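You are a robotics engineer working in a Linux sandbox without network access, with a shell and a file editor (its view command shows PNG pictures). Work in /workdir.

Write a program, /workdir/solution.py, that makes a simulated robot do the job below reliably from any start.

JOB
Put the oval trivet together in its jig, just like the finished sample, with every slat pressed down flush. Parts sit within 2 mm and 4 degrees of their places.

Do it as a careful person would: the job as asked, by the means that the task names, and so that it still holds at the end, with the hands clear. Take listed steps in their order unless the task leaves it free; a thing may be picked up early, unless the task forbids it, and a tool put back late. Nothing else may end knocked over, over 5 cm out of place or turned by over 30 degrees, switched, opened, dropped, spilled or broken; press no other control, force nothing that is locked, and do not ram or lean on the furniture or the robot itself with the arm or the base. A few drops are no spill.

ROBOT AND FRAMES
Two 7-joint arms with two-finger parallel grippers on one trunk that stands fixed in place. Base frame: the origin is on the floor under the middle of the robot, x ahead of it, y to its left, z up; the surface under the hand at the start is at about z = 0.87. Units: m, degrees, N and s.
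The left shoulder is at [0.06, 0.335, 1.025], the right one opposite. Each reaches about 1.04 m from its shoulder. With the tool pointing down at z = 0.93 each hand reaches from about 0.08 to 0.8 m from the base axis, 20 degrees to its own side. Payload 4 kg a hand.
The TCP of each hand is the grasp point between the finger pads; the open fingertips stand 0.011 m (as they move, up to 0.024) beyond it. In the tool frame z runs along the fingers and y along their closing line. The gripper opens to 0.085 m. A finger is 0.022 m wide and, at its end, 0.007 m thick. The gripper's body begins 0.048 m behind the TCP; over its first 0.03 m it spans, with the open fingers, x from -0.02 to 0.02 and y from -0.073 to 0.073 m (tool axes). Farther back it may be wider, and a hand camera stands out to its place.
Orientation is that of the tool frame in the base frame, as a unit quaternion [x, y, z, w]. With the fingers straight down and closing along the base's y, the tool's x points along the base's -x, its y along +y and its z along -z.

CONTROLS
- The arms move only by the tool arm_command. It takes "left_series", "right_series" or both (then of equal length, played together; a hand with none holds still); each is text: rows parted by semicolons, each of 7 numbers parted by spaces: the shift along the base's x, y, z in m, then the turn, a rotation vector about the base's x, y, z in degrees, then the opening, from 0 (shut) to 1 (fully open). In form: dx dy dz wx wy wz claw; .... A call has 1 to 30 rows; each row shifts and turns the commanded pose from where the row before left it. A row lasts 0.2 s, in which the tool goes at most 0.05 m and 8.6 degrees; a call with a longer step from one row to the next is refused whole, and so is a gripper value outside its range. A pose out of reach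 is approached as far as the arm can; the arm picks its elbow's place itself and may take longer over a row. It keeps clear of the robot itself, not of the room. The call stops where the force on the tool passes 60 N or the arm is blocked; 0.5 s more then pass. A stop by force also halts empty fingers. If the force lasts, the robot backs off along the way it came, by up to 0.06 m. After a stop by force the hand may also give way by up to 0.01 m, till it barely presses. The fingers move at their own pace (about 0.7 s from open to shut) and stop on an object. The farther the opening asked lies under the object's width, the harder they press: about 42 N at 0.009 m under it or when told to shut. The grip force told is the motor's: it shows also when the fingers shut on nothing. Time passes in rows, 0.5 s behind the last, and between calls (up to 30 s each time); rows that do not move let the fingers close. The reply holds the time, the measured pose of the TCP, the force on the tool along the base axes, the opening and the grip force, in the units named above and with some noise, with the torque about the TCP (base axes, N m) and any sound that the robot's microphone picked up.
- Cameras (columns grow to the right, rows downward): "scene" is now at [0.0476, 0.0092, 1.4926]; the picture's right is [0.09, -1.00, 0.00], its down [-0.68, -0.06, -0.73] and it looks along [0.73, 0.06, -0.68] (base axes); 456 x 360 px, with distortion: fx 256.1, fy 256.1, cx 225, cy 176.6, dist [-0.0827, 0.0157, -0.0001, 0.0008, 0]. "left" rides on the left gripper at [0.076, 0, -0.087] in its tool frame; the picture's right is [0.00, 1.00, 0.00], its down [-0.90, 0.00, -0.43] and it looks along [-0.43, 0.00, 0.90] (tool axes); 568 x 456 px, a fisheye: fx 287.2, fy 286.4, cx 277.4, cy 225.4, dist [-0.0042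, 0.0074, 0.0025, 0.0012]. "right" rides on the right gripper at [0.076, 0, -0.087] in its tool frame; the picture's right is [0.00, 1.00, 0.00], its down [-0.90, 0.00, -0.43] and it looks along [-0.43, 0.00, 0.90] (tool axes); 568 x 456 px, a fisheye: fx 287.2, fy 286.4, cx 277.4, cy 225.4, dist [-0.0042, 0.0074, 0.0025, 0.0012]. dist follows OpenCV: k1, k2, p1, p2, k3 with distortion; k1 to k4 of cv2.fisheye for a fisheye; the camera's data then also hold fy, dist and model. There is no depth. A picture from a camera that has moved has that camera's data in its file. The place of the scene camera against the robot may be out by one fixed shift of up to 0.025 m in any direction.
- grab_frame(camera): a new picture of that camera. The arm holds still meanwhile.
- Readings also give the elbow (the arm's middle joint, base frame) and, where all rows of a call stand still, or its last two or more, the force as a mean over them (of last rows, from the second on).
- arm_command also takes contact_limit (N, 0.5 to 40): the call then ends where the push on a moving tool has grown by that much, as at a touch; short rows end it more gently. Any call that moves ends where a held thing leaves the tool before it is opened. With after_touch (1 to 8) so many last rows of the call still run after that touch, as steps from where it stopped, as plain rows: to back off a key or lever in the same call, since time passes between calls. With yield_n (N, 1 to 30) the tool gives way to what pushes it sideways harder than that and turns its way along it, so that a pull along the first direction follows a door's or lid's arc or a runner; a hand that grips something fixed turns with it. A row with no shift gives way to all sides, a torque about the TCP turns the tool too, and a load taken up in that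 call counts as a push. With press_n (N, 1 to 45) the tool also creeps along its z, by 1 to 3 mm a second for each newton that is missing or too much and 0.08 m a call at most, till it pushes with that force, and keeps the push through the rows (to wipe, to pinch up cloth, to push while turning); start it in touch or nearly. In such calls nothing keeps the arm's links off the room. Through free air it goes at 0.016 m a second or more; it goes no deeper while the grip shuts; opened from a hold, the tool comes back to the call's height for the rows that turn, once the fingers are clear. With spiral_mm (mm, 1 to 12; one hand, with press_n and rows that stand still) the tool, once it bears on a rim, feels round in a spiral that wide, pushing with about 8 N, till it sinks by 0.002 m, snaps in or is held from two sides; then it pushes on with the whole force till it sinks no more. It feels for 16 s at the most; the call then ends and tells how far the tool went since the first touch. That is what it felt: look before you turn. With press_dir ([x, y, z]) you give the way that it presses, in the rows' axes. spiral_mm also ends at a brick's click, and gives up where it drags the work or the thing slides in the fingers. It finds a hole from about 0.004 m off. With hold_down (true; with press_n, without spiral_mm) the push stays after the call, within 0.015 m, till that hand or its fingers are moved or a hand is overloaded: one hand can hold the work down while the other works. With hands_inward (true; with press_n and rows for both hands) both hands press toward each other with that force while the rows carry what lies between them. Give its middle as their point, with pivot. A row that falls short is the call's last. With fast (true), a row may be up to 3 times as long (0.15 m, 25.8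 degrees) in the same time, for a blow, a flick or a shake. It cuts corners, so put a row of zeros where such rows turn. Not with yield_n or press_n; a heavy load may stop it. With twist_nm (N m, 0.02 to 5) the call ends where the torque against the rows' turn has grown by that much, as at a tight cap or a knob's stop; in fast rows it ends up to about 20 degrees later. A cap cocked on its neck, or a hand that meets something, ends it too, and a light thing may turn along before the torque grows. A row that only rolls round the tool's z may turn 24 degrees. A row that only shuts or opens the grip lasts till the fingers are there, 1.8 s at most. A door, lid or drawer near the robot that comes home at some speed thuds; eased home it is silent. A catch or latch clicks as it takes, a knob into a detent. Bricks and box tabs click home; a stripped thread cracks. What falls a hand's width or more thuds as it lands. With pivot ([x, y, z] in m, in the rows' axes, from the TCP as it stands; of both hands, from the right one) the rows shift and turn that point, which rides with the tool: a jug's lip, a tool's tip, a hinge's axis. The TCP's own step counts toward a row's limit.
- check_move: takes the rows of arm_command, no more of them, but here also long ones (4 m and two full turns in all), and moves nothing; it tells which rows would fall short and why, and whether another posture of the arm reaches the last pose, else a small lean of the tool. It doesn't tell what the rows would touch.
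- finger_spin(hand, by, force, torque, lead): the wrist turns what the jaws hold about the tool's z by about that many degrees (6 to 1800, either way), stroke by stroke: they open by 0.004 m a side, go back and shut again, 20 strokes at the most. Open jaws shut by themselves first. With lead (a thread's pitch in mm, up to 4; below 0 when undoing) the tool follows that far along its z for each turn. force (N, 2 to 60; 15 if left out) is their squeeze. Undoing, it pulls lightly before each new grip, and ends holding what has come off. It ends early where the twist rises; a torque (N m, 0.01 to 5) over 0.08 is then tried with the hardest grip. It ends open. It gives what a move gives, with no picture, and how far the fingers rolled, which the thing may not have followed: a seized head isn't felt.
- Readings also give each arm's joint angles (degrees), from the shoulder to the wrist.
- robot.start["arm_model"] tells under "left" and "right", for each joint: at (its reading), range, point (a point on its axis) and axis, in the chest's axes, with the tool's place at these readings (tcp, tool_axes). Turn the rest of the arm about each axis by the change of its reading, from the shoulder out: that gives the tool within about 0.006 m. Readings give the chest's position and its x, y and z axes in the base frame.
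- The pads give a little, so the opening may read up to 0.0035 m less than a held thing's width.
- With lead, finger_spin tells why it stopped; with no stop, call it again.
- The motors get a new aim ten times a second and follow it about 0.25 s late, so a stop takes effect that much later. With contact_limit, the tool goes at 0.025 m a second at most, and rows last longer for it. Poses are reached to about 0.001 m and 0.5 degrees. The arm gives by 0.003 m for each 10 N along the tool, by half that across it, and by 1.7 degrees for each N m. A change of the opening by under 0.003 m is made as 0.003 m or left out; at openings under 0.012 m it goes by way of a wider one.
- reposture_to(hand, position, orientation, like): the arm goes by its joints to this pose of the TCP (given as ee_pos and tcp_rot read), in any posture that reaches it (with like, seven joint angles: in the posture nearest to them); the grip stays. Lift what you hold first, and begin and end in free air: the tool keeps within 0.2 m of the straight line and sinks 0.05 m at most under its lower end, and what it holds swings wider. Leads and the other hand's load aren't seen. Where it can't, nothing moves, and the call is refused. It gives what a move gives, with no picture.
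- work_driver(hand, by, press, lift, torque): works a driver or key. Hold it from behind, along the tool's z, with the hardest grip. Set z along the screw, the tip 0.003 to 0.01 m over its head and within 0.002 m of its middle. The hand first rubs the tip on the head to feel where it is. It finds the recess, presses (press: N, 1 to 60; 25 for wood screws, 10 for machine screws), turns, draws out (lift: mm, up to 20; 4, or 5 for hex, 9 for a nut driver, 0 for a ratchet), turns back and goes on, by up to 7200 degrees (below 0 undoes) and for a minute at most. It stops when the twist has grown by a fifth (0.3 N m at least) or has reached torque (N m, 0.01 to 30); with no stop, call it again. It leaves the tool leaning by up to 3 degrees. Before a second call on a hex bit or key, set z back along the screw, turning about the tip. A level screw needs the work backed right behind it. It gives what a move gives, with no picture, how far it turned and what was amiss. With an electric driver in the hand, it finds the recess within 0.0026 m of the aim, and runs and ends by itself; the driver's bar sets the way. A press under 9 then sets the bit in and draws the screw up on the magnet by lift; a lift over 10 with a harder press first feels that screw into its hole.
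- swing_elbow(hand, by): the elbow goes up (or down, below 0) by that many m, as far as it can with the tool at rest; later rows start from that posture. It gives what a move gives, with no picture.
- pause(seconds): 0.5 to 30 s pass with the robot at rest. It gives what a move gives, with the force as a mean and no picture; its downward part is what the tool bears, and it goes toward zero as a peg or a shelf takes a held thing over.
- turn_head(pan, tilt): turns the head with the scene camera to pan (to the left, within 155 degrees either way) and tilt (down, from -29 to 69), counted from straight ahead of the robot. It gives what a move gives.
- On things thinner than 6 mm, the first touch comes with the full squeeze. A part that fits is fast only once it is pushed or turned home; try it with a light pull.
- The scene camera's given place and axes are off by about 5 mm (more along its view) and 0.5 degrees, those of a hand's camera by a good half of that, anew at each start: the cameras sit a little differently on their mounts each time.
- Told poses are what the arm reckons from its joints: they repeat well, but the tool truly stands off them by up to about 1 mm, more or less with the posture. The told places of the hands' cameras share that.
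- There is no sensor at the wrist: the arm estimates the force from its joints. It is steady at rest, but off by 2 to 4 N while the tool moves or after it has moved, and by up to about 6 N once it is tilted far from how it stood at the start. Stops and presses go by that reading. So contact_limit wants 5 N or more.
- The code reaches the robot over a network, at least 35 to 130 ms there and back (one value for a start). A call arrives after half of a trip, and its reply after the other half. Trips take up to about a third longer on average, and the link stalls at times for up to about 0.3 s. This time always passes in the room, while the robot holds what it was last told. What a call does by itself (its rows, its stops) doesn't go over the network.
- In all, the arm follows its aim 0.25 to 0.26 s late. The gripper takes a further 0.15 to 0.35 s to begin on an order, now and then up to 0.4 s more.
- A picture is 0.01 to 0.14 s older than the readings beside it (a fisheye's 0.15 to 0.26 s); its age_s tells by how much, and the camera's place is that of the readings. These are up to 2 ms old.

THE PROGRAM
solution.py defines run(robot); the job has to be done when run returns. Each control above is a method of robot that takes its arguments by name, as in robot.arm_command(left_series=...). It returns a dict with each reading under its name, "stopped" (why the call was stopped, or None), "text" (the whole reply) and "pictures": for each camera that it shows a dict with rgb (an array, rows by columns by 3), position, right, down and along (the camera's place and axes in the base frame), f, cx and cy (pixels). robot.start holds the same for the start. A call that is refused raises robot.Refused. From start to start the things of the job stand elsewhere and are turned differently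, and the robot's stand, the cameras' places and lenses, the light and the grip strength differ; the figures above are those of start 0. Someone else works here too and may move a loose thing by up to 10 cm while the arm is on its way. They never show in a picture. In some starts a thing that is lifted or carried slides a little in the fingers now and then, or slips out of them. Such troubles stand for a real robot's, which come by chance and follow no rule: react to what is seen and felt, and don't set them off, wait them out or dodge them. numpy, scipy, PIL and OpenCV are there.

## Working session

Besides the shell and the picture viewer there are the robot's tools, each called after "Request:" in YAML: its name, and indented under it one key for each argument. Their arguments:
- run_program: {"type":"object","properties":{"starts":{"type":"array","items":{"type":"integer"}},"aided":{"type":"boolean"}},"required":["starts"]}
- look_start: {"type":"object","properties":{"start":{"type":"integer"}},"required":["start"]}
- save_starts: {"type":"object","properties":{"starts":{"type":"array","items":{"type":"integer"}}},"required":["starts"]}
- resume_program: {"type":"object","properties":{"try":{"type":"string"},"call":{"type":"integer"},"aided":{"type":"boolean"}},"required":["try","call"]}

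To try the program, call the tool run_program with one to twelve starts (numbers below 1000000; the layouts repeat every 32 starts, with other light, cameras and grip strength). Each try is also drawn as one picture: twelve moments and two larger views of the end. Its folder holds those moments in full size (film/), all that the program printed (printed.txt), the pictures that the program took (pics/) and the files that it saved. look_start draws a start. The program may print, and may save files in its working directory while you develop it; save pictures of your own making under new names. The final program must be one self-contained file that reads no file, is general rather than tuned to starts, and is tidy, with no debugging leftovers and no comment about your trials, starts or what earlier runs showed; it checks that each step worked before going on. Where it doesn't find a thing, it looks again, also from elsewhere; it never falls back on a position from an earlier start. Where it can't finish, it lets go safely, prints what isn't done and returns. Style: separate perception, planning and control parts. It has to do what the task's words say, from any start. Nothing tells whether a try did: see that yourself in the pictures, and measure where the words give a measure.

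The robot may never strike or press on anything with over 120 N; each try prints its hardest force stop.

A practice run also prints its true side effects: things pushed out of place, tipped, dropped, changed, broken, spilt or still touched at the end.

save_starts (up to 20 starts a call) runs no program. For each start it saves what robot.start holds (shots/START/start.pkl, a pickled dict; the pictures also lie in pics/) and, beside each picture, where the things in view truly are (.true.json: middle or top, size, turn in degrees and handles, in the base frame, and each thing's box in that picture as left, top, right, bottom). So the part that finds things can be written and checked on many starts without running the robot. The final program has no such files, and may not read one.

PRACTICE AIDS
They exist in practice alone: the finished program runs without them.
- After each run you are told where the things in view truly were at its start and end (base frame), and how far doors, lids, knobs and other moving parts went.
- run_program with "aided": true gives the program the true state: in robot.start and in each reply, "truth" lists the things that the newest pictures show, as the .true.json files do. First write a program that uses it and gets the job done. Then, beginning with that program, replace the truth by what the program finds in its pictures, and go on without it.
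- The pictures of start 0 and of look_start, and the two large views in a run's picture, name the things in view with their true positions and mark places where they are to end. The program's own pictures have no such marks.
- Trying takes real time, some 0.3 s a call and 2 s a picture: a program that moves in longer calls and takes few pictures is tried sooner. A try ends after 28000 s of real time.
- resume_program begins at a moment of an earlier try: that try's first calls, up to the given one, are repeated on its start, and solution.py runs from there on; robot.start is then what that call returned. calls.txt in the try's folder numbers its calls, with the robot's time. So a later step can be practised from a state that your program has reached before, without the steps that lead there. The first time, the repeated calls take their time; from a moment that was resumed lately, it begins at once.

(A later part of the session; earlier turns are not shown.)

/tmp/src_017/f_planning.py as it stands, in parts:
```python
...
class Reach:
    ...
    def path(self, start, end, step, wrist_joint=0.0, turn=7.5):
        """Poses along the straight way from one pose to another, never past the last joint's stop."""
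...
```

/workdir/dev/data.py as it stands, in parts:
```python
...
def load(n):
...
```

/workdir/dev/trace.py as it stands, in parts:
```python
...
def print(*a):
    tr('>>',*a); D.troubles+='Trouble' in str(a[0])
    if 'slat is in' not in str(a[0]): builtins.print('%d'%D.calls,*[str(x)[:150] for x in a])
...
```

```bash
cd /workdir; cat src/_head.py src/a_geometry.py src/b_parts.py; cat dev/trace.py; cat dev/show.sh; cat dev/ed.py
```

```text
"""Puts the oval trivet together in its jig."""

from collections import Counter
from functools import cached_property, lru_cache
from itertools import chain, product
from typing import NamedTuple

import cv2
import numpy as np
from scipy.optimize import least_squares
from scipy.spatial.transform import Rotation
# ======================================================================
# Geometry
# ======================================================================

MM = 1e-3
UP = np.array([0.0, 0.0, 1.0])


def rigid(rotation=None, shift=(0.0, 0.0, 0.0)):
    """A pose as a 4 x 4 matrix."""
    pose = np.eye(4)
    if rotation is not None:
        pose[:3, :3] = rotation
    pose[:3, 3] = shift
    return pose


def moved(x=0.0, y=0.0, z=0.0):
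    return rigid(None, (x, y, z))


def turned(axis, degrees):
    return rigid(cv2.Rodrigues(np.radians(degrees) * np.eye(3)["xyz".index(axis)])[0])


def inverse(pose):
    return rigid(pose[:3, :3].T, -pose[:3, :3].T @ pose[:3, 3])


def carry(pose, points):
    return np.asarray(points) @ pose[:3, :3].T + pose[:3, 3]


def from_vector(vector):
    """The pose of a shift (m) followed by a rotation vector (rad)."""
    return rigid(Rotation.from_rotvec(vector[3:]).as_matrix(), vector[:3])


def to_vector(pose):
    return np.r_[pose[:3, 3], Rotation.from_matrix(pose[:3, :3]).as_rotvec()]


def spread(millimetres, degrees):
    """Six standard deviations of a pose, in m and rad."""
    return np.r_[np.broadcast_to(millimetres, 3) * MM, np.radians(np.broadcast_to(degrees, 3))]


def apart(pose, other):
    """How far two poses differ (m), a turn counting as the way of a point 0.08 m from its axis."""
    change = to_vector(inverse(pose) @ other)
    return float(np.linalg.norm(change[:3]) + 0.08 * np.linalg.norm(change[3:]))


def heading(pose):
    """The direction of a pose's x axis on the table, in degrees."""
    return float(np.degrees(np.arctan2(pose[1, 0], pose[0, 0])))


def wrap(degrees, period=360.0):
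    return (degrees + period / 2) % period - period / 2


def corner_angle(side, other_side, opposite):
    """The angle of a triangle between two of its sides, in degrees."""
    return np.degrees(np.arccos(np.clip((side ** 2 + other_side ** 2 - opposite ** 2) / (2 * side * other_side), -1, 1)))


def unit(vectors):
    return vectors / np.maximum(np.linalg.norm(vectors, axis=-1, keepdims=True), 1e-12)


def corners(box):
    return np.array(list(product(*np.asarray(box).T)))


def hidden_by(boxes, eye, points):
    """Which points lie behind one of the upright boxes, as seen from the eye."""
    ray = points - eye
    ray = np.where(np.abs(ray) < 1e-9, 1e-9, ray)[:, None, :]
    low, high = (boxes[:, 0] - eye) / ray, (boxes[:, 1] - eye) / ray
    enter = np.minimum(low, high).max(axis=2)
    leave = np.maximum(low, high).min(axis=2)
    return ((enter < leave) & (enter < 1.0) & (leave > 0.0)).any(axis=1)


def grown(boxes, margin):
    return boxes + np.array([-1.0, 1.0])[:, None] * np.reshape(margin, (-1, 1, 1))


def distance_to(boxes, points):
    """Each point's distance from the nearest of the boxes, below zero inside."""
    out = np.maximum(boxes[:, 0] - points[:, None], points[:, None] - boxes[:, 1])
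    return (np.linalg.norm(np.maximum(out, 0), axis=2) + np.minimum(out.max(axis=2), 0)).min(axis=1)
# ======================================================================
# The parts: drawings of the slats, the jig and the gripper
# ======================================================================

TABLE_Z = 0.870
BOARD_Z = 0.879
RIB_HEIGHT = 6 * MM
PLATE_Z = 0.890
PLATE_SIZE = (220 * MM, 286 * MM, 20 * MM)
POCKET = dict(side_gap=0.5 * MM, end_gap=0.85 * MM, side=5 * MM, end=6.2 * MM, reach=10 * MM,
              height=10.5 * MM, radius=2.4 * MM, plate_radius=0.8 * MM)
PITCH = 34 * MM
WIDTH = 12 * MM
HEIGHT = 24 * MM
NOTCH = 12.9 * MM
CHAMFER = 1.5 * MM


def cross_section(quarters):
    """A slat's width and height after so many quarter turns about its length."""
    return (HEIGHT, WIDTH) if quarters % 2 else (WIDTH, HEIGHT)


class Shape:
    """A solid made of boxes, with sample points along its edges.

    Each sample has a tangent, the normals and widths of the two faces that meet in it, and
    the radius to which its edge is rounded.
    """

    def __init__(self):
        self.boxes = np.zeros((0, 2, 3))
        self.rounding = np.zeros(0)
        self.samples = np.zeros((0, 15))

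    points = property(lambda self: self.samples[:, 0:3])
    tangents = property(lambda self: self.samples[:, 3:6])
    normals = property(lambda self: self.samples[:, 6:12].reshape(-1, 2, 3))
    widths = property(lambda self: self.samples[:, 12:14])
    radii = property(lambda self: self.samples[:, 14])

    def add_box(self, low, high, radius=0.0):
        self.boxes = np.concatenate([self.boxes, [np.sort([low, high], axis=0)]])
        self.rounding = np.append(self.rounding, radius)

    def add_edge(self, start, end, normals, widths, spacing, radius=0.0):
        start, end = np.array(start, float), np.array(end, float)
        count = max(1, int(round(np.linalg.norm(end - start) / spacing)))
        points = start + (np.arange(count)[:, None] + 0.5) / count * (end - start)
        rest = np.r_[unit(end - start), np.ravel(normals), widths, radius]
        self.samples = np.vstack([self.samples, np.hstack([points, np.tile(rest, (count, 1))])])

    def add_rounded_block(self, low, high, radius, spacing):
        """A block with rounded edges that stands on something: only its top edges are sampled."""
        self.add_box(low, high, radius)
        core = grown(self.boxes[-1:], -radius)[0]
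        for across, side in product((0, 1), (0, 1)):
            start, end = core[0].copy(), core[1].copy()
            start[across] = end[across] = core[side, across]
            start[2] = end[2]
            outward = np.eye(3)[across] * (2 * side - 1)
            self.add_edge(start, end, [UP, outward], [1.0, 1.0], spacing, radius)

    def add_shape(self, other, pose):
        """Takes in another shape that stands square to this one."""
        samples = other.samples.copy()
        samples[:, :12] = (samples[:, :12].reshape(-1, 3) @ pose[:3, :3].T).reshape(-1, 12)
        samples[:, :3] += pose[:3, 3]
        self.samples = np.vstack([self.samples, samples])
        self.boxes = np.concatenate([self.boxes, np.sort(carry(pose, other.boxes), axis=1)])
        self.rounding = np.append(self.rounding, other.rounding)


class Kind:
    """One kind of slat. In its own frame x runs along it and z is up in the finished trivet."""

    def __init__(self, name, length, notches, upper, tint):
        self.name, self.length, self.upper, self.tint = name, length, upper, np.array(tint)
        self.notches = PITCH * (np.arange(notches) - (notches - 1) / 2)
        cuts = (self.notches[:, None] + [-NOTCH / 2, NOTCH / 2]).ravel()
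        self.teeth = np.r_[-length / 2, cuts, length / 2].reshape(-1, 2)
        self.block = np.array([[-0.5], [0.5]]) * [length, WIDTH, HEIGHT]
        self.shape = self._draw()

    def _draw(self):
        shape, half = Shape(), self.length / 2
        tip = -HEIGHT / 2 if self.upper else HEIGHT / 2
        lip = tip - np.sign(tip) * CHAMFER
        shape.add_box([-half, -WIDTH / 2, -tip], [half, WIDTH / 2, 0.0])
        outline = [(-half, 0.0, -tip)]
        for start, end in self.teeth:
            first, last = start + CHAMFER * (start > -half), end - CHAMFER * (end < half)
            shape.add_box([start, -WIDTH / 2, -tip], [end, WIDTH / 2, lip])
            shape.add_box([first, -WIDTH / 2, -tip], [last, WIDTH / 2, tip])
            outline += [(start, 0.0, 0.0), (start, 0.0, tip), (end, 0.0, tip), (end, 0.0, 0.0)]
        outline = np.array(outline[:1] + outline[2:-1] + [(half, 0.0, -tip)])
        sides = np.roll(outline, -1, axis=0) - outline
        lengths = np.linalg.norm(sides, axis=1)
        outward = unit(np.cross(sides, [0.0, np.sign(tip), 0.0]))
        across = np.array([0.0, WIDTH / 2, 0.0])
        for k, corner in enumerate(outline):
            at_mouth = corner[2] == tip and abs(corner[0]) < half
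            middle = np.r_[corner[:2], lip] if at_mouth else corner
            shape.add_edge(middle - 0.75 * across, middle + 0.75 * across, [outward[k - 1], outward[k]],
                           [lengths[k - 1], lengths[k]], 2 * MM)
            inset = CHAMFER * unit(sides[k])
            for side in (-across, across):
                shape.add_edge(corner + side + inset, corner + side + sides[k] - inset,
                               [outward[k], unit(side)], [WIDTH, HEIGHT / 2], 3 * MM)
        return shape


# Each wood against the bench top, in logarithms: brightness, red over green, blue over green.
TINTS = dict(maple=(0.09, -0.04, 0.0), purpleheart=(-0.54, 0.16, 0.34), walnut=(-0.58, 0.11, 0.03),
             cherry=(-0.39, 0.21, -0.09), padauk=(-0.63, 0.42, 0.01))
TINT_SPREAD = np.array([0.16, 0.04, 0.04])

SHORT_MAPLE = Kind("short maple", 176 * MM, 5, False, TINTS["maple"])
LONG_MAPLE = Kind("long maple", 244 * MM, 7, False, TINTS["maple"])
PURPLEHEART = Kind("purpleheart", 262 * MM, 7, False, TINTS["purpleheart"])
SHORT_WALNUT = Kind("short walnut", 104 * MM, 3, True, TINTS["walnut"])
CHERRY = Kind("cherry", 168 * MM, 5, True, TINTS["cherry"])
LONG_WALNUT = Kind("long walnut", 184 * MM, 5, True, TINTS["walnut"])
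PADAUK = Kind("padauk", 190 * MM, 5, True, TINTS["padauk"])
LOWER_ROW = (SHORT_MAPLE, LONG_MAPLE, PURPLEHEART, LONG_MAPLE, SHORT_MAPLE)
UPPER_ROW = (SHORT_WALNUT, CHERRY, LONG_WALNUT, PADAUK, LONG_WALNUT, CHERRY, SHORT_WALNUT)
KINDS = tuple(dict.fromkeys(LOWER_ROW + UPPER_ROW))
LONGEST = max(kind.length for kind in KINDS)


def draw_jig(pocket):
    """The jig: its origin is the middle of the plate's top, its lower slats run along y."""
    shape = Shape()
    half = np.array(PLATE_SIZE) * [0.5, 0.5, 1.0]
    shape.add_rounded_block(-half, half * [1, 1, 0], pocket["plate_radius"], 6 * MM)
    inner = WIDTH / 2 + pocket["side_gap"]
    outer = inner + pocket["side"]
    for (row, kind), end in product(enumerate(LOWER_ROW), (-1, 1)):
        x = (row - 2) * PITCH
        mouth, stop = kind.length / 2 - pocket["reach"], kind.length / 2 + pocket["end_gap"]
        back = stop + pocket["end"]
        for x0, x1, y0 in ((-outer, outer, stop), (-outer, -inner, mouth), (inner, outer, mouth)):
            shape.add_rounded_block([x + x0, end * y0, 0.0], [x + x1, end * back, pocket["height"]],
                                    pocket["radius"], 2 * MM)
    return shape


JIG = draw_jig(POCKET)


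class Slot:
    """A slat's place in the jig's frame."""

    def __init__(self, kind, pose):
        self.kind, self.pose = kind, pose


LOWER_SLOTS = [Slot(LOWER_ROW[row], moved((row - 2) * PITCH, 0.0, HEIGHT / 2) @ turned("z", -90))
               for row in (4, 3, 2, 1, 0)]
UPPER_SLOTS = [Slot(UPPER_ROW[row], moved(0.0, (row - 3) * PITCH, HEIGHT / 2)) for row in (3, 2, 4, 1, 5, 0, 6)]
SLOTS = LOWER_SLOTS + UPPER_SLOTS


@lru_cache(None)
def draw_assembly(filled):
    """The jig with slats in the given slots."""
    shape = Shape()
    shape.add_shape(JIG, np.eye(4))
    for slot in filled:
        shape.add_shape(slot.kind.shape, slot.pose)
    return shape


FULL_OPENING = 85 * MM
FINGER_WIDTH = 22 * MM


def fingertip(opening):
    """How far the fingertips stand beyond the TCP."""
    return 24 * MM - 13 * MM * (max(opening - 10 * MM, 0.0) / (75 * MM)) ** 2


def gripper_hulls(opening):
    """Corner points, in the tool frame, of convex solids that together cover the gripper."""
    tip, pad = fingertip(opening) / MM, opening / 2 / MM
    outlines = [(11, [(pad, tip), (pad + 7, tip), (pad + 15, tip - 14), (pad + 15, tip - 40), (pad, tip - 40)]),
                (14, [(pad + 2, tip - 37), (pad + 30, tip - 37), (75, -72), (70, -90), (30, -90)]),
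                (19, [(pad + 1, tip - 42), (pad + 14, tip - 42), (22, -85), (6, -85)]),
                (37, [(0, -66), (22, -66), (40, -80), (40, -95), (0, -95)])]
    return [np.array([(end * half, side * y, z) for y, z in outline for end in (-1, 1)]) * MM
            for (half, outline), side in product(outlines, (-1, 1))]
# ---- development tracer (not part of the final program)
import pickle, builtins
FORCE={(0.415,-0.123):0.35,(0.326,-0.577):0.35,(0.438,-0.179):0.35,(0.411,-0.194):0.35}
np.set_printoptions(precision=1,suppress=True,linewidth=170,floatmode='fixed')
def pv(T): v=to_vector(T); return np.r_[v[:3]*1000,np.degrees(v[3:])]
class D: rep=0; troubles=0; drop=None; job=None; lines=[]; pics=[]; calls=0; goal=None; fits=[]
def tr(*a):
    D.lines.append('%d %.0fs '%(D.calls,D.link.state.get('clock',0))+' '.join(str(x) for x in a))
    open('trace.txt','a').write(D.lines[-1]+'\n')
def print(*a):
    tr('>>',*a); D.troubles+='Trouble' in str(a[0])
    if 'slat is in' not in str(a[0]): builtins.print('%d'%D.calls,*[str(x)[:150] for x in a])
def wrap_(cls,name):
    def deco(f):
        g=getattr(cls,name); setattr(cls,name,lambda self,*a,**k: f(g,self,*a,**k))
    return deco
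@wrap_(Link,'call')
def _(g,self,control,**k):
    if D.calls>1400 or D.troubles>24: builtins.print('CAP'); raise SystemExit
    if D.drop is not None and control=='arm_command' and D.job.hold and D.drop[0]==D.phase:
        key=D.job.hold.arm.hand+'_series'; rows=k[key].split('; '); n=int(D.drop[1]*(len(rows)-2)); D.drop=None
        k[key]='; '.join(r if i<n else r.rsplit(' ',1)[0]+' 0.5' for i,r in enumerate(rows)); g(self,control,**k); D.calls+=1; tr('   FORCED DROP',D.phase,n,len(rows))
        D.job.hold.arm.set_opening(0.0); raise Mishap('forced drop')
    D.link=self; D.calls+=1; self.state['truth']=None; r=g(self,control,**k)
    snd=[l[:120] for l in r.get('text','').split('\n') if any(w in l for w in ('sound','heard','thud','click'))]
    if control=='reposture_to': D.rep+=1
    for h in ('left','right'):
        if h+'_joint angles' in r and (h+'_series' in k or k.get('hand')==h):
            q=np.array(r[h+'_joint angles']); e=np.array(r[h+'_elbow'])
            if abs(q[[0,2,4,6]]).max()>170 or q[5]<-40 or abs(q[5])>116 or (abs(e[1])>0.5 and e[0]<0.26): tr('  POSTURE',h,q.round(),e*1000)
    if snd: tr('   SOUND',snd)
    if r.get('stopped') and 'sank' not in r['stopped']: tr('   STOP',r['stopped'][:200])
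    return r
@wrap_(Job,'__init__')
def _(g,self,robot): g(self,robot); D.job=self; D.link=self.arms['left'].link
@wrap_(Arm,'look')
def _(g,self):
    p=g(self); h=D.job.hold; b=D.job.bench
    D.pics.append(dict(call=D.calls,hand=self.hand,pose=p.pose,mount=self.mount,op=self.opening,truth=self.link.state.get('truth'),
        held=(h.kind.name,h.pose) if h else None,jig=b.jig if b else None,filled=[SLOTS.index(s) for s in b.filled] if b else [],loose=[(s.kind.name,s.pose) for s in b.loose] if b else []))
    pickle.dump(D.pics,open('log.pkl','wb')); return p
_fit=fit_shape
def fit_shape(*a,**k):
    f=_fit(*a,**k); D.fits.append(f); D.fits=D.fits[-30:]; return f
def fs(f): return '(%.2f %.2f %d)'%(f.support,f.detail,f.samples)
def truth_of(kind,pose):
    T=[t for t in D.link.state.get('truth') or [] if t['name'].startswith(kind.name)]
    if not T: return ''
    t=min(T,key=lambda t:np.linalg.norm(t['centre']-pose[:3,3])); return 'true-est %s'%((t['centre']-pose[:3,3])@pose[:3,:3]*1000)
@wrap_(Job,'set_up')
def _(g,self,attempt):
    g(self,attempt); tr('touch',[round(a.touch_error*1000,1) for a in self.arms.values()],'jig',pv(self.bench.jig),*[pv(a.mount@inverse(CAMERA_MOUNT)) for a in self.arms.values()])
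@wrap_(Bench,'take_in')
def _(g,self,pictures,centre,thorough):
    old=list(self.loose); g(self,pictures,centre,thorough)
    tr('survey',centre*1000,thorough,'gone',[s.kind.name for s in old if s not in self.loose],'new',['%s %s h%.0f q%d'%(s.kind.name,(s.pose[:3,3]*1000).round(),heading(s.pose),s.quarters) for s in self.loose if s not in old],'missing',[k.name for k in self.missing()])
@wrap_(Job,'carry_out')
def _(g,self,t):
    p=t.pick; D.goal=t.goal
    tr('==',p.slat.kind.name,p.hand,'tooth %.0f lean %d'%(p.grip.tooth*1000,p.grip.lean),'roll',p.roll,'op %.0f'%(p.opening*1000),'cost %.1f'%t.cost,'from',p.slat.pose[:3,3]*1000,'to',SLOTS.index(t.slot) if t.slot else t.goal[:3,3]*1000); return g(self,t)
@wrap_(Bench,'confirm')
def _(g,self,slat,picture,lenient):
    o=slat.pose; r=g(self,slat,picture,lenient); tr('  confirm',r,fs(D.fits[-1]),pv(inverse(o)@D.fits[-1].pose),truth_of(slat.kind,slat.pose)); return r
_held=sight_held
def sight_held(kind,expected,picture):
    D.fits=[]; r=_held(kind,expected,picture)
    tr('  held',fs(D.fits[0]),'WIDE' if len(D.fits)>1 else '',None if r is None else pv(inverse(expected)@r),truth_of(kind,expected if r is None else r)); return r
@wrap_(Bench,'sight_jig')
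def _(g,self,picture,held):
    o=self.jig; r=g(self,picture,held); tr('  jig ',fs(D.fits[-1]),pv(inverse(o)@D.fits[-1].pose)); return r
def after_press(self,tag):
    h=D.job.hold; t=[l.split(':')[-1] for l in self.link.state['text'].split('\n') if 'since the first' in l]
    tr('   press',tag,pv(inverse(D.goal)@h.pose)[[0,1,2,4,5]] if h else '%.1f'%((carry(self.pose,[-FINGER_WIDTH/2,0,fingertip(0)])[2]-self.touch_error-PLATE_Z-HEIGHT)*1000),'F',np.array(self.reading('ft_force')))
@wrap_(Arm,'press')
def _(g,self,force,**k): g(self,force,**k); after_press(self,'%d:'%force)
@wrap_(Arm,'feel_around')
def _(g,self,r): g(self,r); after_press(self,'S%d:'%r)
@wrap_(Job,'line_up')
def _(g,self,slot,flip,height,within):
    D.goal=g(self,slot,flip,height,within); tr('  lined',pv(inverse(raised(D.goal,height))@self.hold.pose)); return D.goal
@wrap_(Job,'check_trivet')
def _(g,self): tr('== check'); r=g(self); tr('  checked',r); return r
@wrap_(Planner,'handover')
def _(g,self,*a):
    r=g(self,*a); tr('  handover',r and ('%.1f'%r.cost,pv(r.frame),r.taker,'%.0f'%(r.grip.tooth*1000))); return r
@wrap_(Arm,'go')
def _(g,self,*w,**k):
    try: g(self,*w,**k)
    except Mishap as e:
        if 'short' in str(e): tr('  SHORT',pv(w[-1])[:3],pv(inverse(w[-1])@self.pose),'slack %.0f'%(self.reach.slack(w[-1])*1000),self.reading('joint angles'))
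        raise
@wrap_(Arm,'go_home')
def _(g,self):
    if D.calls>3: tr('  HOME',self.hand,self.joints.round())
    g(self)
@wrap_(Job,'drag')
def _(g,self,d): tr('== DRAG',d.slat.kind.name,d.hand,d.shift*1000,'%.1f'%d.cost); g(self,d)
@wrap_(Bench,'shows_seated')
def _(g,self,slot,pictures):
    r=g(self,slot,pictures); tr('  seated',SLOTS.index(slot),r,fs(D.fits[-1]),pv(inverse(self.place_of(slot))@D.fits[-1].pose)[:3]); return r
D.phase=None
@wrap_(Job,'pick')
def _(g,self,p):
    D.drop=(D.rng.choice(['rise','carry']),D.rng.uniform(0.1,1)) if D.rng.uniform()<D.p else None
    D.phase='rise'; o=Arm.rise
    D.phase=None
    def rise(arm,h): D.phase='rise'; o(arm,h)
    Arm.rise=rise
    try: g(self,p)
    finally: Arm.rise=o; D.phase=None
@wrap_(Job,'carry_to')
def _(g,self,f):
    D.phase='carry'
    try: g(self,f)
    finally: D.phase=None
@wrap_(Hold,'check')
def _(g,self):
    if not self.is_firm(): tr('  opening',self.arm.opening)
    g(self)
_run=run
def run(robot):
    key=round(float(robot.start['left_ee_pos'][0]),3),round(float(robot.start['right_ee_pos'][1]),3)
    D.rng=np.random.default_rng(int(robot.start['pictures']['scene']['rgb'].sum())); D.p=FORCE.get(key,0.0); builtins.print('key',key,D.p)
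    try: _run(robot)
    except SystemExit: pass
    T={}; builtins.print('repostures',D.rep)
    for c in ('scene','left','right'):
        for t in robot.grab_frame(camera=c).get('truth') or []:
            if 'slat' in t['name']: T[tuple(t['centre'])]=t
    if T and D.job.bench: builtins.print('tops',sorted(round(t['foot_top_z'][1]*1000-914) for t in T.values()))
#!/bin/bash
# compact trace: show.sh run_dir [pattern to drop]
grep -vE "${2:-jig  |confirm True|slat is in|held \(|as much as was asked}" /workdir/runs/$1/trace.txt | sed -e 's/ F \[[^]]*\]//; s/; the commanded pose.*//; s/stopped in row//; s/Trouble: the .* arm was stopped.*//; s/press/p/; s/cost/c/; s/tooth/t/; s/lean/l/; s/roll/r/; s/\[ */[/g' | cut -d' ' -f1,3- | tr -s ' ' | awk '{c=$1; $1=""} /^ ==/{printf "\n%s",c} {printf "%s;", substr($0,1,170)}'; echo
def sub(path, old, new, count=1):
    s=open(path).read()
    assert s.count(old)>=1, (path, old[:60])
    open(path,'w').write(s.replace(old,new,count))
def between(path, a, b, new):
    s=open(path).read(); i=s.index(a); j=s.index(b,i) if b else len(s)
    open(path,'w').write(s[:i]+new+s[j:])
A,B,C,Dd,E,F,G,H=['/workdir/src/'+n for n in 'a_geometry.py b_parts.py c_fitting.py d_finding.py e_bench.py f_planning.py g_arm.py h_job.py'.split()]
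T='/workdir/dev/trace.py'
```

```bash
cd /workdir; cat src/d_finding.py | sed -n 1,110p; grep -n "" runs/017_start6/trace.txt | awk -F'[: ]' '$2>=380 && $2<=470' | cut -d: -f2- | cut -c1-200
```

```text
# ======================================================================
# Perception: finding the jig and the slats
# ======================================================================

class Ground:
    """A square grid of cells on a level plane, onto which pictures are laid."""

    def __init__(self, centre, reach, cell):
        self.centre, self.cell = np.array(centre[:2], float), cell
        self.half = int(round(reach / cell))
        steps = np.arange(-self.half, self.half + 1) * cell
        self.points = self.centre + np.stack(np.meshgrid(steps, steps), axis=-1)

    def lay(self, picture, height):
        """The picture's colours in the cells, and which cells it shows."""
        pixels = picture.project(np.dstack([self.points, np.full(self.points.shape[:2], height)]))
        return picture.colours(pixels), picture.shows(pixels)

    def cut(self, layer, centre, direction, size):
        """A piece of a layer, `size` cells long and wide, whose rows run in the given direction."""
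        axes = turned("z", direction)[:2, :2]
        origin = (np.asarray(centre) - self.centre) / self.cell + self.half - axes @ (np.array(size) - 1) / 2
        return cv2.warpAffine(layer, np.column_stack([axes, origin]), size,
                              flags=cv2.INTER_LINEAR | cv2.WARP_INVERSE_MAP)

    def place(self, piece, centre, direction, row, column):
        """Where a cell of such a piece lies."""
        cells = np.array([column, row]) - (np.array(piece.shape[1::-1]) - 1) / 2
        return np.asarray(centre) + turned("z", direction)[:2, :2] @ cells * self.cell


def level_jig(pose):
    """The jig flat on the table, with its x axis pointing away from the robot."""
    return moved(pose[0, 3], pose[1, 3], PLATE_Z) @ turned("z", wrap(heading(pose), 180.0))


def find_jig(pictures, shape):
    """The jig's pose: a blue rectangle of its size whose edges fit the drawing `shape`."""
    ground = Ground((0.62, 0.0), 0.5, 4 * MM)
    blue = np.zeros(ground.points.shape[:2], np.float32)
    seen = np.zeros_like(blue)
    for picture in pictures:
        colours, shown = ground.lay(picture, PLATE_Z)
        blue += shown * np.clip((colours[..., 2] - colours[..., 0]) / (colours.sum(axis=2) + 40.0), -0.2, 0.05)
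        seen += shown
    blue = np.where(seen > 0, blue / np.maximum(seen, 1), -0.08).astype(np.float32)
    inner = np.rint(np.array(PLATE_SIZE[:2]) / ground.cell).astype(int) // 2 * 2 + 1
    ring = np.prod(inner + 8) - np.prod(inner)
    guesses = []
    for direction in range(-90, 90, 3):
        piece = ground.cut(blue, ground.centre, direction, blue.shape)
        inside, around = (cv2.boxFilter(piece, -1, tuple(size), normalize=False) for size in (inner, inner + 8))
        score = inside / np.prod(inner) - (around - inside) / ring
        row, column = np.unravel_index(np.argmax(score), score.shape)
        guesses.append((score[row, column], direction, ground.place(piece, ground.centre, direction, row, column)))
    for _, direction, place in sorted(guesses, key=lambda guess: -guess[0])[:4]:
        guess = moved(*place, PLATE_Z) @ turned("z", direction)
        fits = [fit_shape(shape, guess, [picture], spread((8, 8, 3), (0.4, 0.4, 3)), searches=WIDE_SEARCH)
                for picture in pictures]
        best = max(fits, key=lambda fit: fit.support * min(fit.samples, 150))
        if best.support > 0.55 and best.samples > 80:
            return level_jig(best.pose)
    return None


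def calibrate(pictures, jig, mount):
    """A hand camera's true mount and the jig's pose as that arm reckons it, from views of the jig."""
    views = []
    for picture in pictures:
        fit = fit_shape(JIG, jig, [picture], spread(6, 1.5), searches=WIDE_SEARCH)
        if fit.support > 0.7 and fit.samples > 100:
            views.append((picture.tool, inverse(picture.pose) @ fit.pose))

    def misses(change):
        to_jig, new_mount = inverse(jig @ from_vector(change[6:])), from_vector(change[:6]) @ mount
        per_view = [to_vector(to_jig @ tool @ new_mount @ view) / spread(0.25, (0.12, 0.12, 0.06))
                    for tool, view in views]
        priors = change / np.r_[spread(3, 0.4), spread((20, 20, 0.8), (0.1, 0.1, 10))]
        return np.concatenate(per_view + [priors])

    while len(views) >= 4:
        change = least_squares(misses, np.zeros(12), x_scale=1e-3, loss="soft_l1", f_scale=2.0).x
        worst = np.abs(misses(change)[:-12]).reshape(-1, 6).max(axis=1)
        if worst.max() < 4.0:
            return from_vector(change[:6]) @ mount, jig @ from_vector(change[6:])
        del views[int(np.argmax(worst))]
    return None


class Slat:
    """A loose slat that has been seen, with its pose."""

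    def __init__(self, kind, pose, merit=0.0):
        self.kind, self.pose, self.merit = kind, pose, merit

    solid = property(lambda self: (self.kind.shape, self.pose))
    bottom = property(lambda self: carry(self.pose, corners(self.kind.block))[:, 2].min())

    @property
    def quarters(self):
        """By how many quarter turns about its length the slat is off from standing as in the trivet."""
        return int(round(np.arctan2(self.pose[2, 1], self.pose[2, 2]) / (np.pi / 2))) % 4

    def core(self):
        """Points along the slat's middle line."""
        half = self.kind.length / 2 - 5 * MM
        return carry(self.pose, np.linspace(-half, half, 25)[:, None] * [1.0, 0.0, 0.0])

    def gaps_to(self, other):
        """How far the points of this slat's middle line are from another slat."""
383 665s survey [608.9 110.2] True gone [] new ['padauk [610.0 112.0 919.0] h179 q0'] missing []
383 665s == padauk right tooth 17 lean 35 roll 0 op 26 cost 0.3 from [609.6 111.7 919.2] to 5
386 684s   confirm True (0.94 0.94 162) [-0.2  0.5  0.1 -0.3 -0.1  0.3] true-est [-0.2  0.0 -1.4]
390 691s    FORCED DROP rise 2 5
391 693s >> Trouble: forced drop.
405 714s survey [609.7 111.8] True gone [] new ['padauk [607.0 113.0 926.0] h-0 q0'] missing []
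405 714s == padauk right tooth 17 lean 35 roll 0 op 26 cost 0.3 from [606.6 112.6 926.3] to 5
408 730s   confirm True (0.94 0.82 159) [-0.1 -0.6 -0.0  0.2  0.1  0.5] true-est [ 0.4  0.2 -1.4]
416 741s   held (0.60 0.00 55) WIDE [  2.4  -0.3  -5.5   0.0 -14.4  -0.3] true-est [0.1 0.9 0.1]
416 741s   jig  (0.24 0.29 674) [0.1 0.3 0.8 0.0 0.0 1.0]
416 741s >> Trouble: the jig is not where it was.
420 752s    STOP stopped in row 6 (right hand): the force on the tool changed by as much as was asked; the commanded pose now lies on the row's line, as far along as the tool got
437 777s == padauk right tooth 17 lean 35 roll 0 op 26 cost 0.7 from [450.2 100.2 882.0] to 5
443 790s   confirm False (0.56 0.00 108) [ 0.0  0.6  0.1 -0.0 -0.0 -0.1] true-est [-1.8 -0.2 15.0]
443 790s >> Trouble: the padauk slat is not where it was.
457 811s survey [450.2 100.2] True gone [] new ['padauk [450.0 102.0 898.0] h90 q0'] missing []
457 811s == padauk left tooth 17 lean 35 roll 0 op 26 cost 0.8 from [450.4 101.8 897.7] to 5
459 817s   confirm True (1.00 1.00 92) [-0.3 -0.0  0.0 -0.0  0.0 -0.0] true-est [ 0.4  0.4 -0.8]
466 830s   held (0.98 1.00 48)  [-0.1 -0.6 -0.1  0.0  0.0  0.7] true-est [ 0.2 -0.0  0.2]
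466 830s   jig  (0.64 0.62 624) [-0.3 -0.1  0.2  0.0 -0.0 -0.0]
468 834s   lined [ 0.3 -0.2  0.6 -0.3  0.1 -0.2]
469 834s   held (0.75 0.00 48) WIDE [ 1.1  0.1 -0.6  0.0 -5.8 -0.5] true-est [-0.4 -0.2 -0.2]
469 834s   jig  (0.64 0.59 637) [ 0.1 -0.0 -0.1  0.0  0.1 -0.0]
```

```bash
cd /workdir; ls runs/017_start6/pics | awk -F_ '$1>=395 && $1<=470' | grep png | tr '\n' ' '; cat dev/mont.py; sed -n 400,425p runs/017_start6/calls.txt | cut -c1-260
```

```text
399_left.png 401_left.png 403_left.png 405_left.png 407_left.png 411_right.png 422_left.png 424_left.png 426_left.png 428_left.png 431_left.png 434_right.png 446_left.png 448_left.png 450_left.png 452_left.png 454_left.png 457_right.png 466_right.png import sys, cv2, numpy as np
out, cols, sc = sys.argv[1], int(sys.argv[2]), float(sys.argv[3])
ims=[cv2.imread(f) for f in sys.argv[4:]]
ims=[cv2.resize(i,None,fx=sc,fy=sc,interpolation=cv2.INTER_CUBIC if sc>1 else cv2.INTER_AREA) for i in ims]
h=max(i.shape[0] for i in ims); w=max(i.shape[1] for i in ims)
rows=(len(ims)+cols-1)//cols
m=np.zeros((rows*h,cols*w,3),np.uint8)
for k,i in enumerate(ims):
    m[k//cols*h:k//cols*h+i.shape[0],k%cols*w:k%cols*w+i.shape[1]]=i
cv2.imwrite(out,m)
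400 709.3 s arm_command
401 709.4 s grab_frame
402 711.6 s arm_command
403 711.7 s grab_frame
404 713.5 s arm_command
405 713.5 s grab_frame
406 725.5 s arm_command
407 729.9 s arm_command
408 730.0 s grab_frame
409 731.8 s arm_command
410 733.8 s arm_command
411 735.4 s arm_command
412 737.0 s arm_command
413 738.3 s arm_command
414 739.5 s arm_command
415 740.8 s arm_command
416 740.9 s grab_frame
417 742.5 s arm_command
418 746.8 s arm_command
419 750.0 s arm_command
420 751.8 s arm_command
421 753.3 s arm_command
422 754.9 s arm_command
423 759.7 s arm_command
424 761.5 s reposture_to
425 763.1 s reposture_to
```

```bash
cd /workdir; python3 - <<'E'
import pickle,glob,os
L=pickle.load(open('runs/017_start6/log.pkl','rb'))
P=sorted(glob.glob('runs/017_start6/pics/*.png'))
print(len(L),len(P))
P=[p for p in P if not os.path.basename(p).startswith('000')]
P=sorted(P,key=lambda p:int(os.path.basename(p).split('_')[0]))
for l,p in zip(L,P):
    if 360<l['call']<480: print(l['call'],l['hand'],os.path.basename(p))
E
```

```text
224 230
361 left 407_left.png
364 right 411_right.png
375 left 422_left.png
377 left 424_left.png
379 left 426_left.png
381 left 428_left.png
383 left 431_left.png
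386 right 434_right.png
397 left 446_left.png
399 left 448_left.png
401 left 450_left.png
403 left 452_left.png
405 left 454_left.png
408 right 457_right.png
416 right 466_right.png
428 left 478_left.png
431 left 481_left.png
433 left 483_left.png
435 left 485_left.png
437 left 488_left.png
443 right 494_right.png
449 left 500_left.png
451 left 502_left.png
453 left 504_left.png
455 left 506_left.png
457 left 508_left.png
459 left 510_left.png
466 left 518_left.png
469 left 521_left.png
```

```bash
cd /workdir; P=runs/017_start6/pics; python3 dev/mont.py /tmp/m.png 3 0.9 $P/434_right.png $P/452_left.png $P/457_right.png $P/466_right.png $P/494_right.png $P/518_left.png
```

```text
(no output)
```

View /tmp/m.png

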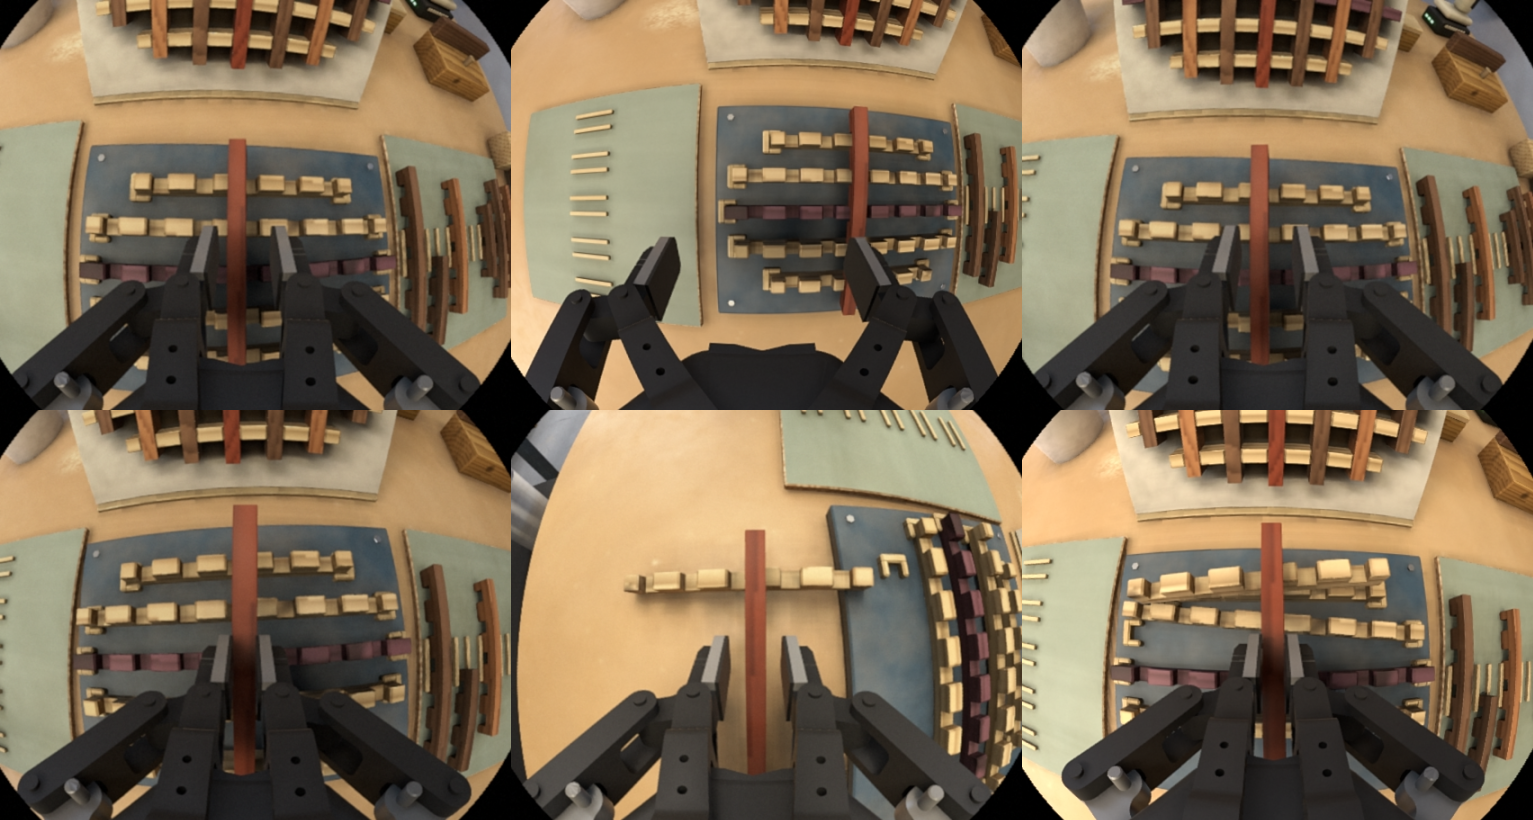

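```bash
cd /workdir; grep -nE "HOME|POSTURE|Trouble|==|STOP|survey|SHORT" runs/017_start12/trace.txt | cut -d: -f2- | cut -c1-190 | head -90
```

```text
73 137s survey [710.0 279.8] False gone [] new ['long maple [824.0 295.0 891.0] h104 q0', 'purpleheart [631.0 290.0 891.0] h82 q0', 'short maple [734.0 274.0 891.0] h81 q0', 'long maple [683
85 154s survey [ 710.7 -380.2] False gone [] new ['long walnut [ 715.0 -229.0  891.0] h0 q0', 'padauk [ 715.0 -355.0  891.0] h0 q0', 'cherry [ 716.0 -482.0  892.0] h0 q0', 'long walnut [ 716
85 154s == long maple right tooth -17 lean 45 roll 0 op 26 cost 1.9 from [682.5 281.6 891.0] to 1
120 221s == purpleheart left tooth -17 lean 25 roll 0 op 26 cost 1.4 from [630.9 289.5 891.0] to 2
159 293s == long maple left tooth 17 lean 25 roll 12 op 26 cost 1.5 from [824.1 295.3 891.0] to 3
190 345s == short maple left tooth 17 lean 25 roll 0 op 26 cost 0.8 from [594.5 378.1 891.0] to 4
230 415s == short maple left tooth 17 lean 25 roll 0 op 26 cost 4.3 from [734.1 273.6 891.0] to [500.3 -50.4 882.0]
243 445s    STOP stopped in row 9 (left hand): the force on the tool changed by as much as was asked; the commanded pose now lies on the row's line, as far along as the tool got
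245 448s == short maple left tooth -51 lean 63 roll 0 op 26 cost 3.6 from [500.2 -51.0 882.0] to 0
246 455s   POSTURE left [ -35.0   60.0  -73.0  112.0  176.0  -13.0 -105.0] [ 350.9  542.9 1242.0]
247 457s   POSTURE left [-34.0  63.0 -72.0 105.0 172.0 -26.0 -93.0] [ 364.0  546.9 1218.9]
257 472s   POSTURE left [-23.0  47.0 -45.0 105.0 127.0 -40.0 -55.0] [ 336.0  457.0 1315.9]
258 474s   POSTURE left [ -1.0  75.0 -26.0  23.0 142.0 -79.0 -89.0] [ 464.8  341.8 1138.0]
259 477s   POSTURE left [-27.0  26.0 -46.0 106.0 124.0 -53.0 -69.0] [ 214.9  419.1 1405.9]
259 477s   HOME left [-27.0  26.0 -46.0 106.0 124.0 -53.0 -69.0]
260 477s >> Trouble: the robot refused a call: it found no way there; nothing moved.
261 479s   POSTURE left [-27.0  26.0 -46.0 106.0 124.0 -53.0 -69.0] [ 214.9  419.1 1405.9]
262 481s   POSTURE left [-18.0  49.0 -39.0  94.0 130.0 -47.0 -61.0] [ 355.0  434.0 1305.9]
263 483s   POSTURE left [-27.0  26.0 -46.0 105.0 124.0 -54.0 -69.0] [ 216.1  418.1 1406.1]
263 483s   HOME left [-27.0  26.0 -46.0 105.0 124.0 -54.0 -69.0]
264 483s >> Trouble: the robot refused a call: it found no way there; nothing moved.
265 484s   POSTURE left [-27.0  26.0 -46.0 105.0 124.0 -54.0 -69.0] [ 216.1  418.1 1406.1]
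266 487s   POSTURE left [-18.0  49.0 -39.0  94.0 130.0 -46.0 -61.0] [ 356.1  435.8 1305.3]
267 489s   POSTURE left [-27.0  26.0 -46.0 105.0 124.0 -54.0 -69.0] [ 216.0  418.0 1405.0]
267 489s   HOME left [-27.0  26.0 -46.0 105.0 124.0 -54.0 -69.0]
268 489s >> Trouble: the robot refused a call: it found no way there; nothing moved.
269 490s   POSTURE left [-27.0  26.0 -46.0 105.0 124.0 -54.0 -69.0] [ 216.0  418.0 1405.0]
270 492s   POSTURE left [-18.0  49.0 -39.0  94.0 130.0 -46.0 -61.0] [ 355.0  434.9 1306.1]
271 494s   POSTURE left [-27.0  26.0 -46.0 105.0 124.0 -54.0 -69.0] [ 217.0  418.9 1405.1]
271 494s   HOME left [-27.0  26.0 -46.0 105.0 124.0 -54.0 -69.0]
272 494s >> Trouble: the robot refused a call: it found no way there; nothing moved.
273 496s   POSTURE left [-27.0  26.0 -46.0 105.0 124.0 -54.0 -69.0] [ 217.0  418.9 1405.1]
274 498s   POSTURE left [-18.0  49.0 -39.0  95.0 130.0 -46.0 -60.0] [ 354.9  434.8 1305.9]
275 500s   POSTURE left [-27.0  26.0 -46.0 105.0 124.0 -54.0 -69.0] [ 215.8  418.1 1405.0]
275 500s   HOME left [-27.0  26.0 -46.0 105.0 124.0 -54.0 -69.0]
276 500s >> Trouble: the robot refused a call: it found no way there; nothing moved.
277 502s   POSTURE left [-27.0  26.0 -46.0 105.0 124.0 -54.0 -69.0] [ 216.1  418.9 1405.0]
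278 504s   POSTURE left [-18.0  49.0 -39.0  95.0 130.0 -46.0 -61.0] [ 354.9  436.1 1305.9]
279 506s   POSTURE left [-28.0  26.0 -47.0 105.0 124.0 -54.0 -69.0] [ 215.1  418.9 1405.9]
279 506s   HOME left [-28.0  26.0 -47.0 105.0 124.0 -54.0 -69.0]
280 506s >> Trouble: the robot refused a call: it found no way there; nothing moved.
281 507s   POSTURE left [-28.0  26.0 -47.0 105.0 124.0 -54.0 -69.0] [ 215.1  418.9 1405.9]
282 509s   POSTURE left [-18.0  49.0 -40.0  95.0 130.0 -46.0 -61.0] [ 354.9  436.2 1304.9]
283 512s   POSTURE left [-27.0  26.0 -47.0 105.0 124.0 -54.0 -70.0] [ 217.8  419.9 1404.9]
283 512s   HOME left [-27.0  26.0 -47.0 105.0 124.0 -54.0 -70.0]
284 512s >> Trouble: the robot refused a call: it found no way there; nothing moved.
285 513s   POSTURE left [-27.0  26.0 -47.0 105.0 124.0 -54.0 -69.0] [ 217.8  419.9 1404.9]
286 515s   POSTURE left [-19.0  49.0 -40.0  95.0 130.0 -46.0 -60.0] [ 354.9  437.1 1306.1]
287 517s   POSTURE left [-27.0  26.0 -46.0 105.0 124.0 -54.0 -69.0] [ 215.2  416.8 1406.1]
287 517s   HOME left [-27.0  26.0 -46.0 105.0 124.0 -54.0 -69.0]
288 517s >> Trouble: the robot refused a call: it found no way there; nothing moved.
289 519s   POSTURE left [-27.0  26.0 -46.0 105.0 124.0 -54.0 -69.0] [ 215.2  416.8 1406.1]
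290 521s   POSTURE left [-19.0  49.0 -40.0  95.0 130.0 -46.0 -60.0] [ 354.9  436.8 1304.9]
290 521s    STOP stopped in row 8 (left hand): the held thing left the tool; the commanded pose is now the measured one
290 521s >> Trouble: the left arm was stopped: stopped in row 8 (left hand): the held thing left the tool; the commanded pose is now the measured one.
291 522s   POSTURE left [-19.0  49.0 -40.0  95.0 130.0 -46.0 -60.0] [ 354.9  436.8 1304.9]
292 524s   POSTURE left [-18.0  45.0 -39.0  93.0 130.0 -49.0 -64.0] [ 338.1  430.0 1325.0]
293 529s   POSTURE left [ -15.0   18.0   12.0   94.0  173.0  -64.0 -150.0] [ 185.1  370.0 1424.8]
294 531s   POSTURE left [  -8.0   13.0   22.0   83.0  173.0  -81.0 -149.0] [ 152.0  349.9 1435.0]
294 531s   HOME left [  -8.0   13.0   22.0   83.0  173.0  -81.0 -149.0]
309 563s survey [550.6 -50.7] True gone [] new ['short maple [546.0 -50.0 882.0] h90 q0'] missing []
309 563s == short maple left tooth -51 lean 63 roll 0 op 26 cost 3.4 from [546.0 -50.4 882.0] to 0
362 674s == padauk right tooth 17 lean 35 roll 0 op 26 cost 0.4 from [ 715.3 -355.2  891.0] to 5
381 706s    STOP stopped in row 5 (right hand): the force on the tool changed by as much as was asked; the commanded pose now lies on the row's line, as far along as the tool got
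407 781s == long walnut right tooth 17 lean 35 roll 0 op 26 cost 0.3 from [ 715.4 -229.2  891.1] to 6
416 795s    STOP stopped in row 8 (right hand): the held thing left the tool; the commanded pose is now the measured one
416 795s >> Trouble: the right arm was stopped: stopped in row 8 (right hand): the held thing left the tool; the commanded pose is now the measured one.
429 809s survey [ 715.6 -229.3] True gone [] new ['long walnut [ 719.0 -247.0  890.0] h-0 q1'] missing []
429 809s == long walnut right tooth 17 lean 35 roll 0 op 26 cost 0.4 from [ 715.7 -439.6  891.0] to 6
444 854s    STOP stopped in row 4 (right hand): the force on the tool changed by as much as was asked; the commanded pose now lies on the row's line, as far along as the tool got
469 927s == cherry right tooth 17 lean 35 roll 0 op 26 cost 0.3 from [ 715.9 -313.3  891.0] to 8
482 946s    STOP stopped in row 5 (right hand): the force on the tool changed by as much as was asked; the commanded pose now lies on the row's line, as far along as the tool got
498 974s    STOP stopped in row 5 (right hand): the force on the tool passed its limit at 60 N (the readings are from after the stop); the commanded pose is now the measured one
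499 975s == cherry right tooth 17 lean 35 roll 0 op 26 cost 0.5 from [ 715.7 -482.0  891.6] to 9
514 999s    STOP stopped in row 4 (right hand): the force on the tool changed by as much as was asked; the commanded pose now lies on the row's line, as far along as the tool got
536 1044s == short walnut right tooth 17 lean 35 roll 0 op 26 cost 0.4 from [ 715.7 -397.5  891.0] to 10
552 1068s    STOP stopped in row 5 (right hand): the force on the tool changed by as much as was asked; the commanded pose now lies on the row's line, as far along as the tool got
581 1132s == short walnut right tooth 17 lean 35 roll 18 op 26 cost 2.0 from [ 715.8 -272.4  891.3] to 11
598 1158s    STOP stopped in row 5 (right hand): the force on the tool changed by as much as was asked; the commanded pose now lies on the row's line, as far along as the tool got
616 1188s == long walnut right tooth -17 lean 25 roll -6 op 38 cost 5.2 from [ 719.2 -247.4  890.2] to [550.3 -50.4 876.0]
640 1243s    STOP stopped in row 8 (left hand): the force on the tool changed by as much as was asked; the commanded pose now lies on the row's line, as far along as the tool got
642 1247s == long walnut left tooth 17 lean 35 roll 0 op 26 cost 0.8 from [550.8 -50.2 882.0] to 7
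696 1335s == check
```

```bash
cd /workdir; for f in runs/01[5-7]_start*/trace.txt; do grep -B6 -A3 "passed its limit" $f | cut -c1-150 | sed "s|^|$(basename $(dirname $f)) |"; done | head -70; grep -i -h "hardest" runs/017_*/*.txt | head; ls runs/017_start12
```

```text
017_start12 482 946s    STOP stopped in row 5 (right hand): the force on the tool changed by as much as was asked; the commanded pose now lies on the row's line, 
017_start12 483 948s    press 12: [ 1.1  0.0  8.5  0.0 -0.4] F [ 0.2  0.4 10.7]
017_start12 484 950s    press 24: [ 1.7 -0.1  3.5 -1.1 -0.2] F [-0.9 -0.7 22.5]
017_start12 491 962s    press 9: 0.5 F [0.4 1.8 8.9]
017_start12 492 964s    press 18: 0.4 F [-1.0  1.0 17.3]
017_start12 497 972s    press 9: 9.8 F [-1.9  0.6  9.0]
017_start12 498 974s    STOP stopped in row 5 (right hand): the force on the tool passed its limit at 60 N (the readings are from after the stop); the commanded p
017_start12 498 974s    press 18: -0.2 F [0.6 0.4 1.7]
017_start12 499 975s >> The cherry slat is in (8 of 12).
017_start12 499 975s == cherry right tooth 17 lean 35 roll 0 op 26 cost 0.5 from [ 715.7 -482.0  891.6] to 9
calls.txt
film
film.png
log.pkl
pics
printed.txt
solution.py
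trace.txt
```

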